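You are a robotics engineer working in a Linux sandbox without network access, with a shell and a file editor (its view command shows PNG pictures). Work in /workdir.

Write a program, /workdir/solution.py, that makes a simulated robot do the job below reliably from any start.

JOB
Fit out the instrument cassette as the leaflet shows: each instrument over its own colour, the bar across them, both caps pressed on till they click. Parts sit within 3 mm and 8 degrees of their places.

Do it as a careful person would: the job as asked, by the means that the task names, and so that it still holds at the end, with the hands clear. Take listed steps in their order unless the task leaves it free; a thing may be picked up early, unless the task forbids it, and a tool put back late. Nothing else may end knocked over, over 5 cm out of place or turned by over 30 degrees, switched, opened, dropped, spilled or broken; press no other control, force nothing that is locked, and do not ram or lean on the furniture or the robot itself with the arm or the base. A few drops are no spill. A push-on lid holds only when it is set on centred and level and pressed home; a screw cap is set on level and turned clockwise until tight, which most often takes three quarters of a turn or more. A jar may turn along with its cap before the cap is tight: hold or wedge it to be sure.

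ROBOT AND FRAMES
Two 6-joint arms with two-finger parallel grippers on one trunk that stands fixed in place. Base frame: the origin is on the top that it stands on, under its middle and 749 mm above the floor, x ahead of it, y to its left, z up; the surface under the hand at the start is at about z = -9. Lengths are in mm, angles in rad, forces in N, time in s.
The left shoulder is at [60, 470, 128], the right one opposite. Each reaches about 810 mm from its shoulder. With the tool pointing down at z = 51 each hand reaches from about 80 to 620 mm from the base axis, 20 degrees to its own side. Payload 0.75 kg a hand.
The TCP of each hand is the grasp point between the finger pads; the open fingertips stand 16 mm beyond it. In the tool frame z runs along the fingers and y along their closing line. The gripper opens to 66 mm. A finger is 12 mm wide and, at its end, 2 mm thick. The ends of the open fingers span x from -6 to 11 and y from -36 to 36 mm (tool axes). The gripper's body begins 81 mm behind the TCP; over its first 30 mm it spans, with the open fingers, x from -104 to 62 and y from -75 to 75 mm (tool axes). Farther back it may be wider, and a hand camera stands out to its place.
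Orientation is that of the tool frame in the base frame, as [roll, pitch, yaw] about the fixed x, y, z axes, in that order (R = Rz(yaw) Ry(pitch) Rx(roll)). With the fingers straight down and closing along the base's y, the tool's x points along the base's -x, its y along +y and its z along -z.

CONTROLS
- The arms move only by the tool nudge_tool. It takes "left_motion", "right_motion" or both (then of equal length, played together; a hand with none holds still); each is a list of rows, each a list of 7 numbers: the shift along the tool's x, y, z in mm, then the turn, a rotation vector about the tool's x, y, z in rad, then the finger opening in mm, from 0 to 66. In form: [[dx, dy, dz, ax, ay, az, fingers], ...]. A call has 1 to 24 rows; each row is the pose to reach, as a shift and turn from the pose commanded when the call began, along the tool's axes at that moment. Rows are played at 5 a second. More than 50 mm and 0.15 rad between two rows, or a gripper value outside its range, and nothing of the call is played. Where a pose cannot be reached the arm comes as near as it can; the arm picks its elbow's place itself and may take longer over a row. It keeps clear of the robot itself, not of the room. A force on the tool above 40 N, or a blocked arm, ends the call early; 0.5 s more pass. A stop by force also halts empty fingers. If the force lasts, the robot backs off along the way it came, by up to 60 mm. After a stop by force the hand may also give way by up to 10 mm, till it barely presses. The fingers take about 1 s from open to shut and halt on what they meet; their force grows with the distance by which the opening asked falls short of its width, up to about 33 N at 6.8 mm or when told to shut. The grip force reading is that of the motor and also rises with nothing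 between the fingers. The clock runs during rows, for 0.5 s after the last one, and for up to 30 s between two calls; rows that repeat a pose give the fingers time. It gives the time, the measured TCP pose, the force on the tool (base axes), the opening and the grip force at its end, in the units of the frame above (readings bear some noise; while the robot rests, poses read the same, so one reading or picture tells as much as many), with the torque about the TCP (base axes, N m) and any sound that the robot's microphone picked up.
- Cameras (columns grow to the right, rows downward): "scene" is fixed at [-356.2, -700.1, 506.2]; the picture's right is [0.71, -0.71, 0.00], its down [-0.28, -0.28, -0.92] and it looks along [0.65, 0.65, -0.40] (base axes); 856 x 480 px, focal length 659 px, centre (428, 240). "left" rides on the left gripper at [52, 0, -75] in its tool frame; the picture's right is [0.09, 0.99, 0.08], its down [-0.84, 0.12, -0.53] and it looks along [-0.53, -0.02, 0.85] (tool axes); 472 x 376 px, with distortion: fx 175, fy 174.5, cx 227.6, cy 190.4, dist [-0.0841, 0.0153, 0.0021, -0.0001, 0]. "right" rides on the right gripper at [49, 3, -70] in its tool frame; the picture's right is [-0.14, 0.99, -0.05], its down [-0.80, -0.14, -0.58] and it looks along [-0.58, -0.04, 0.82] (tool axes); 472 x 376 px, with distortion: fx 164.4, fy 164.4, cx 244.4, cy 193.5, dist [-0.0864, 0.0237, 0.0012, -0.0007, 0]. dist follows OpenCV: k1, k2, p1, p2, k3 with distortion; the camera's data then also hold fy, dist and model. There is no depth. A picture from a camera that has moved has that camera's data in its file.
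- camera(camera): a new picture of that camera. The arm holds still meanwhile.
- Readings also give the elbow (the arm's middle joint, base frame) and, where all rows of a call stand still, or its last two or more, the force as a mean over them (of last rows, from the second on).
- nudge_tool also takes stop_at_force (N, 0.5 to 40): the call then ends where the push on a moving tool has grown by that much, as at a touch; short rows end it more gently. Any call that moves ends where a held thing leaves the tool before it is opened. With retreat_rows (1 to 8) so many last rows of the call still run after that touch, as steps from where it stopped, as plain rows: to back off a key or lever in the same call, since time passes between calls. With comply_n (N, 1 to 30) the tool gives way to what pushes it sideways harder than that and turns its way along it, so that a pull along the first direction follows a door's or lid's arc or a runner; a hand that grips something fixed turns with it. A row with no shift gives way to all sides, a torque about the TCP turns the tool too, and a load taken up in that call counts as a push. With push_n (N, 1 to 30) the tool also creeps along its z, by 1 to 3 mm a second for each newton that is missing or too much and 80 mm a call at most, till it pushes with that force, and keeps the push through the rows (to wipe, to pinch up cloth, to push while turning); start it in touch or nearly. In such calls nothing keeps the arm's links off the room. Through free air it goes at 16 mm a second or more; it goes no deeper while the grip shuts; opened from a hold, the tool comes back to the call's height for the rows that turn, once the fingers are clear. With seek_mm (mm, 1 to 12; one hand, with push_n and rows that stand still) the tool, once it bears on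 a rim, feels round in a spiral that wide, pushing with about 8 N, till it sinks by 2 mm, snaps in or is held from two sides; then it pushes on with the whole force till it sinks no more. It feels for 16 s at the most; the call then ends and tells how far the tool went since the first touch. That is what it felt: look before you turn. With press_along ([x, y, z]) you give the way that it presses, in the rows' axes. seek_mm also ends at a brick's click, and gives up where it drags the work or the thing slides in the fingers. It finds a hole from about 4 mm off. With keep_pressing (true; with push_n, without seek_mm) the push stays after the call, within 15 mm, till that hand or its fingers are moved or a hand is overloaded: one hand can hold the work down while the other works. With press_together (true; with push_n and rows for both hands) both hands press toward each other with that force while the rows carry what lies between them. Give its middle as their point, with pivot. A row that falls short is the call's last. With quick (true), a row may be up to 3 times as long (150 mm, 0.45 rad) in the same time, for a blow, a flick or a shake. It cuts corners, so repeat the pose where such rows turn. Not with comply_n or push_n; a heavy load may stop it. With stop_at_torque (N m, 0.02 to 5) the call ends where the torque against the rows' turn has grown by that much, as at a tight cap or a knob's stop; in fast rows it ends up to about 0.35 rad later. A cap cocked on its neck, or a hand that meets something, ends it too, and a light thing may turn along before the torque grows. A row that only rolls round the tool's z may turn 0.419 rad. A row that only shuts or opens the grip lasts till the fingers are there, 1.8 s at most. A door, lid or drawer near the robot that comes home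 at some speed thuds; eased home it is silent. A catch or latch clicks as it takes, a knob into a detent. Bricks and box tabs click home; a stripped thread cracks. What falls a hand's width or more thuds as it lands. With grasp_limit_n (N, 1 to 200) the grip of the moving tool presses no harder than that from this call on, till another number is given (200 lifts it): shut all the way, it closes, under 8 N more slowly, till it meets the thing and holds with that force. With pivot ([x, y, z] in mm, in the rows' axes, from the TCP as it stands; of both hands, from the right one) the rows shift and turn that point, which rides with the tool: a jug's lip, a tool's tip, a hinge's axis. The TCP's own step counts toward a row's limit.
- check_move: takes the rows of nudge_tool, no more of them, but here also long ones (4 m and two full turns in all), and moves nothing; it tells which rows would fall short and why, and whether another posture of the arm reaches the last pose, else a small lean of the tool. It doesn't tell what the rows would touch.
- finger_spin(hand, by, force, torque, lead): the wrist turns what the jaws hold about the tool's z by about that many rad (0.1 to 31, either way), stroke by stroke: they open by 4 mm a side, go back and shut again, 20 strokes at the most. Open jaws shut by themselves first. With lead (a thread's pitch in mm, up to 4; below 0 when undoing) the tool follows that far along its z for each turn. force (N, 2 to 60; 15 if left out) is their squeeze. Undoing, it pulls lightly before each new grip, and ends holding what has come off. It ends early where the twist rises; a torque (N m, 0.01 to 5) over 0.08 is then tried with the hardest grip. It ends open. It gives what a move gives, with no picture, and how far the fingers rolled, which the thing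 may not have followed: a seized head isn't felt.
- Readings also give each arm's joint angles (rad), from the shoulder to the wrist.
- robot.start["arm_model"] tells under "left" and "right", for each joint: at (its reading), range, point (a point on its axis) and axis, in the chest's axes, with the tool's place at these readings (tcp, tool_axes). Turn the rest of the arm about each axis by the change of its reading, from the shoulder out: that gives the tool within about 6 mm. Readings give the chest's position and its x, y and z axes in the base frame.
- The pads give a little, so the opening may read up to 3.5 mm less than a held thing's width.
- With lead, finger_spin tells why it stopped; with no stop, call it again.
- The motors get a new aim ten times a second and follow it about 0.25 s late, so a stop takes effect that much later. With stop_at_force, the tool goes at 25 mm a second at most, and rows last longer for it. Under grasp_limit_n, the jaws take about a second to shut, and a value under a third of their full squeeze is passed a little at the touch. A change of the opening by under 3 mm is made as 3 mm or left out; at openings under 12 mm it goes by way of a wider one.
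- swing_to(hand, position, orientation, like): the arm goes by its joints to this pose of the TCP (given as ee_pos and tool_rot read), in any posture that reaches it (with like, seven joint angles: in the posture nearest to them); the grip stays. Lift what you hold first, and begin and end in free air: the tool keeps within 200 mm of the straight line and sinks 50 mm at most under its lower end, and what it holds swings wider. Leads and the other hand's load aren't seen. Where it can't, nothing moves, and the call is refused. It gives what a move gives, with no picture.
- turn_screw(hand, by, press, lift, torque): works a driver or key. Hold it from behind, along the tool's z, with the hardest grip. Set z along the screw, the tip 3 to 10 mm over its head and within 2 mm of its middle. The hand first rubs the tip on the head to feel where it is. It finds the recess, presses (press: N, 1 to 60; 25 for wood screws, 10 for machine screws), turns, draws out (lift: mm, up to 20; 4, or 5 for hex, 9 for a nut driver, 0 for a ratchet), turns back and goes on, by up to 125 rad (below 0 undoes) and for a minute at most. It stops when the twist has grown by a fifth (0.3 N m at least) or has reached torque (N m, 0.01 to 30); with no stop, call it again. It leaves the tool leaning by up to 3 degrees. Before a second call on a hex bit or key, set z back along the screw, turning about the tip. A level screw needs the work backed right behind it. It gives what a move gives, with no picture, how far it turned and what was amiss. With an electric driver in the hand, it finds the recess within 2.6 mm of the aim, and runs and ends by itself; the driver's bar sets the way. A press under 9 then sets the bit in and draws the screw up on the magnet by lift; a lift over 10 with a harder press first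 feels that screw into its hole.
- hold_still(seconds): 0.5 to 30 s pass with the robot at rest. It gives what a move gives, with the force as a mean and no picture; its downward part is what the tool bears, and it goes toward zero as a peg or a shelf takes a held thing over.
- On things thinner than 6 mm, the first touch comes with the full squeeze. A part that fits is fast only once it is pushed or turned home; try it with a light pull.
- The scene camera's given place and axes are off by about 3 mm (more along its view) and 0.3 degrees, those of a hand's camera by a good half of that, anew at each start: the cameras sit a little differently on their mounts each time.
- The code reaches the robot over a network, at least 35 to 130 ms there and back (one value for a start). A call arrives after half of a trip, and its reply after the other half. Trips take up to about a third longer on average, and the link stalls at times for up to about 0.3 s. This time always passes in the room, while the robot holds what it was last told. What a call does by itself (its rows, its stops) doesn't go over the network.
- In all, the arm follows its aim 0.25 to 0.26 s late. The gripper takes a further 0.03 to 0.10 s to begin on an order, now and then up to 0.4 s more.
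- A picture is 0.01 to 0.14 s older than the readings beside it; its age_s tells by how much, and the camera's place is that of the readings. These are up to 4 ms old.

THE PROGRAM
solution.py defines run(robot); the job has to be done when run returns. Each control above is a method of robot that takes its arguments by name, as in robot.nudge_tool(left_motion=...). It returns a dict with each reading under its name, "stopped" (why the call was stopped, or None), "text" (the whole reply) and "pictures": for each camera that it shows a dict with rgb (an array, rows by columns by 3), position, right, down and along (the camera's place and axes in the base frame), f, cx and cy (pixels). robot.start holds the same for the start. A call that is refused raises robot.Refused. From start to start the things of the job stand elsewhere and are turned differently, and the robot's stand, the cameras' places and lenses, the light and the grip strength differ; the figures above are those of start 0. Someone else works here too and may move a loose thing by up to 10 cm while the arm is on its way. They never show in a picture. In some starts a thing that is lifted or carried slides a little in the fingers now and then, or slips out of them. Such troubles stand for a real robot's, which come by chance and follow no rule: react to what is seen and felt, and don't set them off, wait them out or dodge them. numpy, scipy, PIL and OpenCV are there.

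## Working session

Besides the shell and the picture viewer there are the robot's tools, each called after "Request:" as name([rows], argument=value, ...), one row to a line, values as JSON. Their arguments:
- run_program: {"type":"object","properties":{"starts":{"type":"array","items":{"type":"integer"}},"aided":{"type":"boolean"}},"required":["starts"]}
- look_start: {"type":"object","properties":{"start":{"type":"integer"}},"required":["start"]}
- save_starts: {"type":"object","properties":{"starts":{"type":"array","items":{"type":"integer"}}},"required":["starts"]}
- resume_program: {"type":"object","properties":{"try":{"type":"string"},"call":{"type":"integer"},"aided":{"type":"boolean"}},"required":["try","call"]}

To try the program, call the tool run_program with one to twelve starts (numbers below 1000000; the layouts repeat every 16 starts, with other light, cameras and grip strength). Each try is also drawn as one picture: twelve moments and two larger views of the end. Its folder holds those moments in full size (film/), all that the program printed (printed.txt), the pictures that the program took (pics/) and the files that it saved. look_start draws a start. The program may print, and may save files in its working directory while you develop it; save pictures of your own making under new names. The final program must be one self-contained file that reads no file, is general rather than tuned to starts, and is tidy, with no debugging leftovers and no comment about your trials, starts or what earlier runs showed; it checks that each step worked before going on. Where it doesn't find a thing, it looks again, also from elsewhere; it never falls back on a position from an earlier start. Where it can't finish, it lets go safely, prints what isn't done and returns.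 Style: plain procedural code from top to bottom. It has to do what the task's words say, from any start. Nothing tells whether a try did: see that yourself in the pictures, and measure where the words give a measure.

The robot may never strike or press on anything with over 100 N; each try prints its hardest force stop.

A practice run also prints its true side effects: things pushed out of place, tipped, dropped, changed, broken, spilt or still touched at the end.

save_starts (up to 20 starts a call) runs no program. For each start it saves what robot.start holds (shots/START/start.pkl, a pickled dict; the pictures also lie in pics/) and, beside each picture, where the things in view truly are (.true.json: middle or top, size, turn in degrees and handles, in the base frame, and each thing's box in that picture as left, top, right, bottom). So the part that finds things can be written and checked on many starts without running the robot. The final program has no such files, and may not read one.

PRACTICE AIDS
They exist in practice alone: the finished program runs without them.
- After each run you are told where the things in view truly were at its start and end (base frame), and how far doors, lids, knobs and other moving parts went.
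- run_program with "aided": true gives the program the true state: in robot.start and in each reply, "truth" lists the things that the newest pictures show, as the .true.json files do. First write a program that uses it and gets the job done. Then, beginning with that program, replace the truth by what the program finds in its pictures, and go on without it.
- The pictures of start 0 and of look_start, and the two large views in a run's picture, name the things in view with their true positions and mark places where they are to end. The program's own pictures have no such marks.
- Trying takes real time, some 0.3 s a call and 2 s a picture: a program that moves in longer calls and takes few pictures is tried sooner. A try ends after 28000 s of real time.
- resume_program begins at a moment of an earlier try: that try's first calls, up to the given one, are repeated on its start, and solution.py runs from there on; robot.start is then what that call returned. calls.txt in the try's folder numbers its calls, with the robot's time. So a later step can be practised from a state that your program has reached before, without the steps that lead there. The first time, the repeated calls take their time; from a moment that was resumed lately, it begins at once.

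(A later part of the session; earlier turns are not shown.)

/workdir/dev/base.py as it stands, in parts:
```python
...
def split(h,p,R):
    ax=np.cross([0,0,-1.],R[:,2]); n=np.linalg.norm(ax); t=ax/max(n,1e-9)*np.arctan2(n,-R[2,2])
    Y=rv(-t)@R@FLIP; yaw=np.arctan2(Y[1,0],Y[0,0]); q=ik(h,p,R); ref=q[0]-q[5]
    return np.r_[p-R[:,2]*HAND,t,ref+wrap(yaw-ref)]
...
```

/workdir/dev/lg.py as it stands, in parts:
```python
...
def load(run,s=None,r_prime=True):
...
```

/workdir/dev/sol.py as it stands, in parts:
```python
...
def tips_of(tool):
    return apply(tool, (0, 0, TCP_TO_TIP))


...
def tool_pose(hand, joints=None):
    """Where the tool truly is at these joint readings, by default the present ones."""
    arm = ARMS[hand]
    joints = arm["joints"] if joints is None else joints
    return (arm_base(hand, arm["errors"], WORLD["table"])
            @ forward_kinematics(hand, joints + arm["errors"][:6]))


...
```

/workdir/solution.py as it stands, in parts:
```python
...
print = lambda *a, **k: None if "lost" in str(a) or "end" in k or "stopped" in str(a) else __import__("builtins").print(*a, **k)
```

```bash
cd /workdir/dev && cat > g6.py <<'E'
# moves: g6.py run start t0 t1
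from lg import *
L,P=load(int(sys.argv[1]),sys.argv[2]); a,b=map(float,sys.argv[3:5])
for e in L:
    if e[0]=='note' and a<=e[1]<=b and e[2][:4] not in ('cass','chan'): print('    ',' '.join(e[2].split())[:110])
    if e[0]=='move' and a<=e[4]['time_s']<=b:
        h=e[1]; t=tool_pose(h,e[3]); c=tool_pose(h,e[2]); print(e[4]['time_s'],h[0],tips_of(t).round(1),'d',(tips_of(c)-tips_of(t)).round(),e[4][h+'_gripper_width'],e[4][h+'_force'],(e[4]['stopped'] or '')[:150],e[4].get('heard') or '')
E
python3 g6.py 23 6 1808 1819; python3 g6.py 23 3 1178 1187; python3 g6.py 23 6 428 438
```

```text
1809.6 r [244.4 -42.7  94.3] d [5. 2. 6.] 26.2 [-6.2, -15.0, -3.3]  
1811.6 r [313.9 -49.7  94.1] d [2. 3. 6.] 39.2 [-6.9, -11.2, -1.2]  
     SETBACK the right hand lost its part
     ==== pot
1812.8 r [314.9 -48.2 101.9] d [ 1.  2. 24.] 39.2 [5.8, 11.5, -1.0]  
1815.8 r [143.3 -65.7  73.6] d [ 0.  4. 14.] 39.2 [3.5, 15.4, -0.5]  
1817.5 r [145.3 -65.7  31.9] d [0. 0. 0.] 39.2 [0.9, 0.6, -0.3] stopped in row 6 (right hand): the force on the tool passed its limit at 40 N (the readings are from after the stop); the commanded pose is now the me 
     SETBACK the right arm stopped: stopped in row 6 (right hand): the force on the tool passed its limit at 40 N (
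     ==== pot
1178.1 r [ 168.6 -203.8   74.6] d [ 1.  4. 12.] 20.1 [1.9, 1.1, -9.4]  
1180.1 r [ 211.2 -152.4   98.8] d [1. 3. 3.] 33.3 [-5.6, -10.2, -2.3]  
     SETBACK the right hand lost its part
     ==== bur holder
1181.0 r [ 211.3 -152.3  106.6] d [ 1.  4. 13.] 33.3 [2.3, 4.6, -6.4]  
1183.0 r [ 165.7 -207.    71.8] d [1. 3. 8.] 33.3 [6.4, 11.2, -0.7]  
1184.8 r [ 166.8 -206.7   22.8] d [-0.  1. -1.] 33.3 [-0.4, 1.8, 6.0]  
1186.3 r [ 166.8 -205.    21.2] d [0. 0. 0.] 33.3 [-0.7, -2.3, -0.7] stopped in row 5 (right hand): the force on the tool passed its limit at 48 N (the readings are from after the stop); the commanded pose is now the me 
     SETBACK the right arm stopped: stopped in row 5 (right hand): the force on the tool passed its limit at 48 N (
     ==== bur holder
428.4 l [357.3 226.   62.5] d [ 4. -2.  3.] 65.6 [-14.0, 10.2, -1.0]  
429.6 l [358.2 226.2  61.8] d [ 4. -2.  3.] 65.6 [-11.0, 6.5, 0.4]  
430.8 l [358.5 227.   30.6] d [ 1. -1. -4.] 26.1 [4.4, -1.3, 11.9]  
     near 85 [ 0.5 -0.09 -0.12] 0.96
432.2 l [359.  226.3  30.1] d [ -0.  -3. -16.] 24.8 [-6.3, 8.1, 27.4]  
433.9 l [359.6 225.8  29.7] d [ -1.  -3. -18.] 24.8 [-9.0, 12.4, 30.5]  
435.4 l [359.8 225.5  29.6] d [ -2.  -3. -19.] 24.5 [-7.6, 11.0, 32.2]  
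     settle 3 [ 1.17 -0. 15.39]
437.1 l [362.4 225.2  28.9] d [0. 0. 0.] 26.0 [0.8, 0.2, 2.5] stopped in row 5 (left hand): the force on the tool passed its limit at 51 N (the readings are from after the stop); the commanded pose is now the mea 
     SETBACK the left arm stopped: stopped in row 5 (left hand): the force on the tool passed its limit at 51 N (th
     ==== red
```

```bash
cd /workdir/dev && awk '$1>=838 && $1<=915' ../runs/023_start6/notes.txt | grep -E "hop|down|plan|cassette|held|changed" | sed -E 's/\(array.*\]\), ([0-9]+)\) \[np.int64\(([0-9]+)\)\]/n\2/; s/ +/ /g; s/\[ /[/g; s/ \]/]/g; s/(\.[0-9])[0-9]/\1/g' | cut -c1-120 | head -44
```

```text
838 plan left 0.9 [0. 0. 13.5] [0. 0. -1.] [-1. 0. 0.]
851 held 167 [0. 0.1 -1.0 0. 13.7 -2.7] 0.7 0.8
851 changed
854 held 168 [-0.0 -0.0 0.0 -0. -1.0 1.1] 0.8 0.8
854 cassette 168 n198 [0.0 -0.1 0.2] [-0.3 0.2 -0.2]
856 held 169 [-0.0 -0. 0.4 -0. -7.6 1.0] 0.7 0.7
856 cassette 169 n172 [-0.1 0.2 -0.0] [0.1 -0.4 -0.2]
857 hop 0 [0. 0.] [2.9 -1.8 4.7 2.9 -2. 5.8] [3.5 -0.9 8.8]
860 held 170 [0.1 -0.0 0.0 -0. 20.6 10.7] 0.5 0.7
860 changed
860 cassette 170 n142 [0.5 -0.0 0.1] [0.1 0.2 0.5]
860 down [4.2 -1.7 6.4 4.2 -3.0 6.7] [14. -16.5 1.7]
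864 hop 1 [-1.1 0.7] [2.7 -0.8 2.9 2.7 -1.0 3.4] [2.1 -1.9 6.1]
866 held 171 [-0.0 0.0 -0.1 0. -0.8 -4.4] 0.7 0.7
866 cassette 171 n133 [0.4 0.1 -0.1] [-0.3 -0.4 0.7]
866 down [2.7 -0.9 1.7 2.6 -0.6 2.9] [15.6 -19.5 -1.9]
867 held 172 [-0.1 0.0 0.4 0. -8.7 -4.5] 0.7 0.7
867 cassette 172 n151 [-0.1 0.0 0.0] [-0.2 -0.2 -0.2]
870 hop 2 [-2.2 1.1] [1.1 -0.9 2.4 1.1 -0.4 2.9] [2.6 -3.9 6.1]
872 held 173 [-0.0 0.0 0.0 0. -3.1 -3.8] 0.6 0.7
872 cassette 173 n131 [0.5 0.0 -0.0] [0.0 0.5 1.8]
872 down [2.5 -1.1 2.4 2.5 -1.9 4.1] [14.3 -18.3 -0.2]
876 hop 3 [-2.7 1.4] [2.4 0.1 2.7 2.4 0.2 3.4] [0.8 -2.3 5.4]
879 held 174 [0.0 0.0 -0.1 0. -2.5 -4.6] 0.6 0.7
879 cassette 174 n129 [0.2 -0.0 -0.1] [0.4 0.1 0.5]
879 down [2.3 -1.1 3.7 2.3 -1.3 5.6] [14.9 -17. -1.4]
880 held 175 [-0.1 0.1 0.7 -0. -12.1 -6.1] 0.7 0.7
880 cassette 175 n146 [0.1 0.0 0.1] [-0.7 -0.8 -0.0]
883 hop 4 [-3.4 1.2] [1.2 -0.2 2.4 1.2 -0.3 2.8] [1.9 -3.5 5.6]
885 held 176 [-0.0 0.0 -0.0 0. -7.2 -5.4] 0.5 0.6
885 cassette 176 n128 [0.4 -0.0 -0.0] [-0.2 0.7 0.6]
885 down [1.8 -0.8 1.7 1.8 -1.1 2.8] [14.4 -16.4 -2.]
889 hop 5 [-2.4 1.0] [-0.3 -1.2 4.9 -0.4 -2.3 5.6] [-1.8 4.5 8.]
891 held 177 [0.1 0.1 0.0 0. 14.9 -5.0] 0.5 0.5
891 cassette 177 n124 [0.1 0.2 0.0] [0.3 0.2 0.3]
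891 down [1.8 -0.9 0.4 1.8 -1.2 1.2] [7.8 -12.6 15.6]
892 held 178 [0.1 0.0 -0.0 -0. 20.7 -4.5] 0.6 0.7
892 changed
892 cassette 178 n163 [-0.1 0.1 -0.0] [0.3 -1. -0.2]
895 hop 6 [-2.8 2.8] [-0.2 -1.0 2.2 -0.2 -0.9 3.5] [2.9 -3.2 5.8]
898 held 179 [0.0 -0.0 0.0 -0. -1.4 0.6] 0.7 0.7
898 cassette 179 n127 [0.1 -0.1 0.1] [0.1 0.5 0.1]
898 down [2.8 0.4 1.3 2.8 0.2 2.9] [13.9 -20.9 -1.5]
902 hop 7 [-3.0 1.8] [-0.5 -1.2 5.2 -0.5 -1.4 5.7] [2.6 -2.4 7.9]
```

```bash
cd /workdir/dev && cat > g7.py <<'E'
# joint-level: g7.py run start t0 t1
from lg import *
L,P=load(int(sys.argv[1]),sys.argv[2]); a,b=map(float,sys.argv[3:5]); prev=None; f=lambda v:' '.join('%4.0f'%x for x in 1000*v[[0,1,2,4]])
for e in L:
    if e[0]=='move': pq=prev; prev=e[3]; m=e
    if e[0]=='goal' and a<=m[4]['time_s']<=b: print(m[4]['time_s'],'want',f(e[2]-pq),'| did',f(m[3]-pq),'| lead',f(m[2]-e[2]),'| lag',f(m[2]-m[3]),'z%.0f'%tips_of(e[4])[2])
E
python3 g7.py 23 6 853 873; echo;  python3 g7.py 23 6 892 899
```

```text
854.1 want -688  667 -1067  375 | did -681  678 -1054  363 | lead   -9   17    6  -11 | lag  -16    6   -6    1 z53
855.7 want   -7   17   51  -80 | did   -5   22   42  -82 | lead  -10   15    0  -15 | lag  -13   11    9  -12 z29
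857.4 want   -2   13   34  -40 | did   -3   16   18  -36 | lead  -11   14    2  -14 | lag  -10   10   18  -18 z16
859.9 want   -0   -2   32  -23 | did    0  -12   17  -25 | lead  -10  -39    2  -14 | lag  -11  -30   17  -12 z17
861.2 want   -8  -23   -1   39 | did  -11  -25    3   31 | lead  -11  -39   17   -9 | lag   -7  -37   13   -2 z29
863.7 want    3   20   19  -33 | did    6   30   -1  -28 | lead    0   14    2  -14 | lag   -2    4   22  -20 z14
866.1 want   -4   -7   34  -23 | did   -1   -6   14  -18 | lead  -11  -39    2  -14 | lag  -14  -41   22  -19 z13
867.4 want   -3  -24  -13   51 | did   -5  -24   -8   40 | lead  -11  -39    4   -9 | lag   -9  -39   -1    2 z28
870.2 want    2   18   19  -30 | did    4   27    2  -28 | lead    0   14    2  -14 | lag   -2    5   19  -17 z13
872.4 want   -3   -4   28  -18 | did   -1   -4    6  -16 | lead  -11  -39    2  -14 | lag  -12  -40   24  -17 z14

892.4 want   -3  -30   -8   49 | did   -2  -22  -17   53 | lead  -11  -39    4   -9 | lag  -11  -47   13  -13 z28
895.2 want   -6   -2   57  -69 | did   -9    6   41  -72 | lead  -11   14    2  -14 | lag   -8    5   18  -10 z13
897.5 want    4   -4   27  -12 | did    6   -2    6  -12 | lead    0  -39    2  -14 | lag   -2  -41   23  -15 z13
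898.9 want   -4  -23  -16   58 | did   -7  -17  -20   54 | lead  -11  -39    4   -9 | lag   -8  -45    8   -5 z27
```

```bash
cd /workdir && python3 build.py && wc -l src/*.py solution.py && cat src/00_head.py src/10_geometry.py src/20_motion.py
```

```text
    95 src/00_head.py
   117 src/10_geometry.py
   115 src/20_motion.py
    84 src/30_camera.py
   197 src/40_cassette.py
   173 src/50_obstacles.py
   121 src/55_outline.py
   155 src/60_parts.py
   151 src/65_plan.py
   113 src/68_look.py
   201 src/70_handle.py
   107 src/90_run.py
  1629 solution.py
  3258 total
"""Fit out the instrument cassette: combs, instruments, accessories, bar, caps.

The arms are soft and misread their joints, so each is first calibrated against the
perforated floor of the cassette. The hand cameras then survey the table. Every part is
measured close up, gripped, measured again in the fingers, lined up with its place,
lowered till it is seated, and checked after the fingers have let go.

Poses are 4 x 4 matrices in mm. The world is the base frame with z = 0 on the table.
The cassette's frame lies in the middle of its floor, with x toward the pockets.
"""
import collections
import functools
import itertools
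import pickle, time, traceback  #DBG

import cv2
import numpy as np
from scipy.optimize import linear_sum_assignment
from scipy.spatial import ConvexHull, cKDTree
from scipy.spatial.transform import Rotation

# The robot.
SIDES = {"left": 1, "right": -1}
SHOULDER = np.array([60, 470, 128.1])
UPPER_ARM = np.array([59.5, 0, 300])
FOREARM = 300
WRIST_TO_TCP = 199.8
TCP_TO_TIP = 16
JOINT_LOW = np.array([-2.9, -1.7, 0.45, -1.4, 0.25, -3.0])
JOINT_HIGH = np.array([2.9, 1.17, 2.95, 1.4, 2.15, 3.0])
JOINT_LAG = np.array([[-1.5, -36, -14, -2, -6, -3], [1.5, -1, 2, 2, 5, 3]]) / 1000  # going down, up
WIDE_OPEN, PICK_GAP, RELEASE_GAP = 66, 16, 8
PITCHES = (0, 0.17, -0.17, 0.33, -0.33, 0.47, -0.47, 0.6, -0.6, -0.75)  # about the closing line
LEANS = (0, 0.15, -0.15, 0.3, -0.3, 0.45, -0.45)  # along the closing line
# Sections of a finger: tool z, its span in x, its span in y beyond half the opening.
FINGER = np.array([(16, -4, 6, 0, 1.5), (0, -9, 10, 1, 8), (-20, -15, 14, 2, 16),
                   (-38, -22, 19, 3.5, 23), (-52, -26, 28, 4, 25), (-68, -22, 22, 4, 25)])
# The hand's rail, camera, bracket and wrist, as spans along the tool's x, y and z.
HAND_BODY = [((-30, 30), (-75, 75), (-105, -70)), ((30, 66), (-24, 24), (-110, -68)),
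             ((-115, -30), (-24, 24), (-135, -88)), ((-42, 42), (-42, 42), (-240, -110))]
# Expected size of an arm's errors: joint zeros, camera shift and turn, base shift and tilt.
ARM_ERRORS = np.array([0.05] * 6 + [1.5, 1.5, 2.5] + [0.003] * 3 + [2, 2, 2] + [0.008] * 2)

# The cassette, at a kit scale of 1.
HOLE_PITCH = np.array([6.734, 6.863])
HOLE_COUNT = np.array([40, 23])
FIRST_HOLE = np.array([-131.3, -75.25])
FLOOR_HEIGHT = 4
SLOTS = -104.8 + 26 * np.arange(7)
PATCH_ROW = 63.5
COMB_ROW = 32.9
POSTS = (-130.8, 77.2)
POCKETS = {"dispenser": (114.6, -55.8, 0), "bur holder": (114.6, 0, 0), "pot": (114.6, 55.9, 0)}
INSTRUMENT_SEAT, BAR_SEAT, CAP_SEAT = 9.5, 21, 34
RAIL_TOP, RIM_TOP, POST_TOP = 5, 8, 42.5

# The parts: length, width and height; the spans of their hue (degrees), saturation and
# brightness against the table; the mix of red, green and blue that sets them off.
Kind = collections.namedtuple("Kind", "size hues saturations values contrast")
HANDLE = (108, 11, 11)
KINDS = {
    "comb": Kind((184.7, 13.3, 20.3), (168, 196), (0.36, 1), (0.2, 1.5), (-2.4, 1, 1)),
    "red": Kind(HANDLE, (-1, 13), (0.56, 1), (0.5, 4), (1, -1.2, 0)),
    "orange": Kind(HANDLE, (20, 34), (0.74, 1), (0.7, 4), (1, 0, -1)),
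    "yellow": Kind(HANDLE, (42, 58), (0.62, 1), (0.6, 4), (0, 1, -1)),
    "green": Kind(HANDLE, (112, 150), (0.38, 1), (0.35, 4), (-1.7, 1.5, 0)),
    "blue": Kind(HANDLE, (208, 236), (0.45, 1), (0.4, 4), (-1.2, 0, 1)),
    "purple": Kind(HANDLE, (260, 296), (0.34, 1), (0.35, 4), (0, -1.5, 1.3)),
    "bur holder": Kind((35.2, 20.5, 27.8), (-27, -10), (0.4, 1), (0.4, 4), (1.3, -1.5, 0)),
    "bar": Kind((223, 15.3, 11.4), (-180, 180), (0, 0.15), (0.2, 0.69), (-0.8, -0.8, -0.8)),
    "black": Kind(HANDLE, (-180, 180), (0, 0.25), (0, 0.48), (-1, -1, -1)),
    "pot": Kind((28.2, 28.2, 33), (17, 33), (0.68, 1), (0.3, 4), (1, 0, -1.2)),
    "dispenser": Kind((26.5, 26.5, 31.3), (10, 65), (0.06, 0.24), (1.05, 4), (1.2, 0.6, -0.6)),
    "cap": Kind((19.4, 19.4, 15.5), (10, 65), (0.06, 0.24), (0.95, 4), (1.2, 0.6, -0.6)),
}
INSTRUMENTS = ("red", "orange", "yellow", "green", "blue", "purple", "black")
WHITE, GREY, ROUND = ("dispenser", "cap"), ("bar", "black"), ("pot", "cap")
SHADES = np.array([(0.5, 2), (0.5, 0), (0.5, -2)])  # from red, green and blue to light and warmth
# The bends of the instruments' tips, the same at both ends. The red one has its mirror at +x.
BENT_TIP = (72, 78 - 4j)
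TIPS = {"orange": (66, 78 - 5.5j), "yellow": (66, 72.5 - 4j, 78 + 3j), "green": (66, 72 + 2.7j, 77.5 - 2.7j)}
RACK_HEIGHT, CARRY_HEIGHT = 13.5, 62
TEETH = (-65, -39, -13, 13, 39, 65)
SHARP_EDGE = 0.2
MAP_CELL = 2.0

ARMS = {}  # by hand: command, joints, opening, lags and errors
WORLD = {}  # robot, latest reply, kit scale, cassette, leaflet and parts
LOG = []  #DBG


def note(*items):  #DBG
    LOG.append(("note", WORLD["reply"]["time_s"], " ".join(np.array2string(np.asarray(i), precision=2, suppress_small=True, max_line_width=200) if isinstance(i, (np.ndarray, float)) else str(i) for i in items)))  #DBG


# ---------------------------------------------------------------- geometry

def pose(shift=(0, 0, 0), turn=(0, 0, 0)):
    matrix = np.eye(4)
    matrix[:3, :3] = cv2.Rodrigues(np.array(turn, float))[0]
    matrix[:3, 3] = shift
    return matrix


def inverse(matrix):
    return np.linalg.inv(matrix)


def apply(matrix, points):
    return np.asarray(points, float) @ matrix[:3, :3].T + matrix[:3, 3]


def turn_of(matrix):
    return Rotation.from_matrix(matrix[:3, :3]).as_rotvec()


def yaw_of(matrix):
    return np.arctan2(matrix[1, 0], matrix[0, 0])


def raised(matrix, height):
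    return pose((0, 0, height)) @ matrix


def length(vectors):
    return np.linalg.norm(vectors, axis=-1)


def levelled(matrix):
    return pose(matrix[:3, 3], (0, 0, yaw_of(matrix)))


def upright(matrix):
    return matrix[2, 2] > 0.9


def tips_of(tool):
    return apply(tool, (0, 0, TCP_TO_TIP))


def pointing_down(point, yaw=0.0, lean=(0, 0)):
    """A tool pose at point, its wrist leaning toward x and y by the given angles."""
    return pose(point, (-lean[1], lean[0], 0)) @ pose(turn=(0, 0, yaw)) @ np.diag([-1, 1, -1, 1])


def solve(residuals, spread, rounds=3, start=None):
    """Robust least squares for unknowns that are expected to be within spread of zero."""
    spread = np.asarray(spread, float)
    unit = np.eye(len(spread))
    x = np.zeros(len(spread)) if start is None else start / spread
    for _ in range(rounds):
        misfit = residuals(x * spread)
        slopes = np.array([residuals((x + 1e-4 * e) * spread) - misfit for e in unit]) / 1e-4
        weighted = slopes / (1 + (misfit / max(2.5, 3 * np.median(abs(misfit)))) ** 2)
        x -= np.linalg.solve(weighted @ slopes.T + unit, weighted @ misfit + x)
    return x * spread


def shoulder(hand):
    return SHOULDER * (1, SIDES[hand], 1)


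def forward_kinematics(hand, q):
    return (pose(shoulder(hand), (0, 0, q[0])) @ pose(turn=(0, q[1], 0))
            @ pose(UPPER_ARM, (0, q[2], 0)) @ pose((0, 0, FOREARM), (0, 0, q[3]))
            @ pose(turn=(0, q[4], 0)) @ pose((0, 0, WRIST_TO_TCP), (0, 0, q[5])))


def inverse_kinematics(hand, tool):
    """Joint angles for a tool pose; the elbow comes out straight where it is too far."""
    x, y, z = tool[:3, 3] - WRIST_TO_TCP * tool[:3, 2] - shoulder(hand)
    upper, crook = length(UPPER_ARM), np.arctan2(UPPER_ARM[0], UPPER_ARM[2])
    cosine = (x * x + y * y + z * z - upper ** 2 - FOREARM ** 2) / (2 * upper * FOREARM)
    bend = np.arccos(np.clip(cosine, -1, 1))
    waist = np.arctan2(y, x)
    slope = (np.arctan2(np.hypot(x, y), z)
             - np.arctan2(FOREARM * np.sin(bend), upper + FOREARM * np.cos(bend)))
    wrist = pose(turn=(0, -slope - bend, 0)) @ pose(turn=(0, 0, -waist)) @ tool
    return np.array([waist, slope - crook, bend + crook, np.arctan2(wrist[1, 2], wrist[0, 2]),
                     np.arccos(np.clip(wrist[2, 2], -1, 1)), np.arctan2(wrist[2, 1], -wrist[2, 0])])


def arm_base(hand, errors, table):
    centre = shoulder(hand)
    return pose(centre + errors[12:15] - (0, 0, table), (*errors[15:], 0)) @ pose(-centre)


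def tool_pose(hand, joints=None):
    """Where the tool truly is at these joint readings, by default the present ones."""
    arm = ARMS[hand]
    joints = arm["joints"] if joints is None else joints
    return (arm_base(hand, arm["errors"], WORLD["table"])
            @ forward_kinematics(hand, joints + arm["errors"][:6]))


def joints_for(hand, tool):
    """The joint readings at which the tool truly has this pose."""
    errors = ARMS[hand]["errors"]
    base = arm_base(hand, errors, WORLD["table"])
    return inverse_kinematics(hand, inverse(base) @ tool) - errors[:6]


def reachable(hand, tool, margin=0.06):
    joints = joints_for(hand, tool)
    return np.all(joints > JOINT_LOW + margin) and np.all(joints < JOINT_HIGH - margin)


def box(size, shift=(0, 0, 0)):
    """The corners of a box that stands on the middle of its bottom."""
    return np.array(list(itertools.product((-0.5, 0.5), (-0.5, 0.5), (0, 1)))) * size + shift


# ---------------------------------------------------------------- motion

class Setback(Exception):
    """A step went wrong in a way that a fresh attempt may put right."""


def take_readings(reply, restart=False):
    """Note a reply's joint angles. After a stop, commands go on from the measured poses."""
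    WORLD["reply"] = reply
    WORLD["clicks"] += "snap" in str(reply.get("heard"))
    for hand, arm in ARMS.items():
        turn = Rotation.from_euler("xyz", reply[hand + "_tool_rot"]).as_rotvec()
        to_tool, mirror = inverse(pose(reply[hand + "_ee_pos"], turn)), -SIDES[hand]
        joints = np.delete(reply[hand + "_joint angles"], 2) * (mirror, 1, 1, mirror, 1, mirror)

        def misfit(x):
            miss = to_tool @ forward_kinematics(hand, joints + x)
            return np.r_[miss[:3, 3] / 0.12, turn_of(miss) / 0.0009]

        arm["joints"] = joints + solve(misfit, [0.0007] * 6, rounds=2)
        if restart:
            arm["command"] = arm["joints"]


def rows_for(hand, commands, opening):
    """The arguments of a call that takes a hand through these joint commands."""
    origin, rows, last = inverse(forward_kinematics(hand, ARMS[hand]["command"])), [], np.zeros(3)
    for joints in commands:
        move = origin @ forward_kinematics(hand, joints)
        turn = turn_of(move)
        last = turn if length(turn - last) < np.pi else turn * (1 - 2 * np.pi / length(turn))
        rows.append(np.r_[move[:3, 3], last, opening].tolist())
    return {hand + "_motion": rows}


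def holds(hand, width):
    """Whether the shut fingers have something this wide between them."""
    return -4.5 < WORLD["reply"][hand + "_gripper_width"] - width < 3


def drive(hand, commands, opening=None, step=45, rest=0):
    """Move through joint commands, in rows of at most step mm, then rest for some rows."""
    arm = ARMS[hand]
    arm["opening"] = arm["opening"] if opening is None else opening
    path = [arm["command"]]
    for goal in commands:
        start = path[-1]
        trace = [forward_kinematics(hand, q) for q in np.linspace(start, goal, 7)]
        pieces = [inverse(a) @ b for a, b in zip(trace, trace[1:])]
        count = 1 + int(6 * max(max(length(p[:3, 3]) / step, length(turn_of(p)) / 0.14) for p in pieces))
        path += list(np.linspace(start, goal, count + 1)[1:])
    path = path[1:] + path[-1:] * rest
    while path:
        reply = WORLD["robot"].nudge_tool(**rows_for(hand, path[:24], arm["opening"]))
        arm["command"], path = path[:24][-1], path[24:]
        stop = reply["stopped"] or ("out of reach" in reply["text"] and "out of reach")
        take_readings(reply, restart=bool(stop))
        LOG.append(("move", hand, arm["command"], arm["joints"], {k: v for k, v in reply.items() if k != "pictures"}))  #DBG
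        if reply.get("heard"): note("heard", reply["heard"])  #DBG
        if stop:
            raise Setback(f"the {hand} arm stopped: {stop}")
        if arm["load"] and not holds(hand, arm["load"]["width"]):
            raise Setback(f"the {hand} hand lost its part")


def lags(hand, q):
    """By how much each joint trails its command when it goes down and when it goes up."""
    return ARMS[hand]["lag"] * (1, 0.6 * (np.sin(q[1] + 0.2) + np.sin(q[1] + q[2])), 1, 1, 1, 1)


def follow(hand, poses, opening=None, step=45, free=True):
    """Move through true tool poses, leading each joint by what friction makes it lag.

    After a move through free air, what is still missing corrects those lags.
    """
    arm = ARMS[hand]
    joints, lead, commands = arm["joints"], arm["command"] - arm["joints"], []
    for tool in poses:
        if not reachable(hand, tool, margin=0):
            raise Setback(f"the {hand} arm cannot reach that far")
        goal = joints_for(hand, tool)
        moving, way = abs(goal - joints) > 0.0015, (goal > joints).astype(int)
        for q in (joints, goal) if abs(goal - joints).max() > 0.02 else (goal,):
            lead = np.where(moving, lags(hand, q)[way, range(6)], lead)
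            commands.append(q + lead)
        joints = goal
    drive(hand, commands, opening, step, rest=1 + int(abs(joints - arm["joints"]).max() > 0.1))
    if free:
        arm["lag"][way, range(6)] += 0.2 * moving * np.clip(joints - arm["joints"], -0.015, 0.015)
    LOG.append(("goal", hand, joints, poses[-1], tool_pose(hand)))  #DBG


def settle(hand, tool, tolerance):
    """Go gently to a pose, aiming off by a share of each miss; return the last miss."""
    aim = tool
    for _ in range(3):
        follow(hand, [aim], step=15, free=False)
        miss = tips_of(tool_pose(hand)) - tips_of(tool)
        if length(miss) < tolerance:
            break
        aim = pose(-0.4 * np.clip(miss, -4, 4)) @ aim
    note("settle", _ + 1, miss)  #DBG
    return miss


def relax(hand):
    """Stop pressing on anything, without moving."""
    joints = ARMS[hand]["joints"]
    drive(hand, [joints + lags(hand, joints).mean(0)], step=10)


def set_fingers(hand, opening):
    drive(hand, [], opening, rest=3)
```

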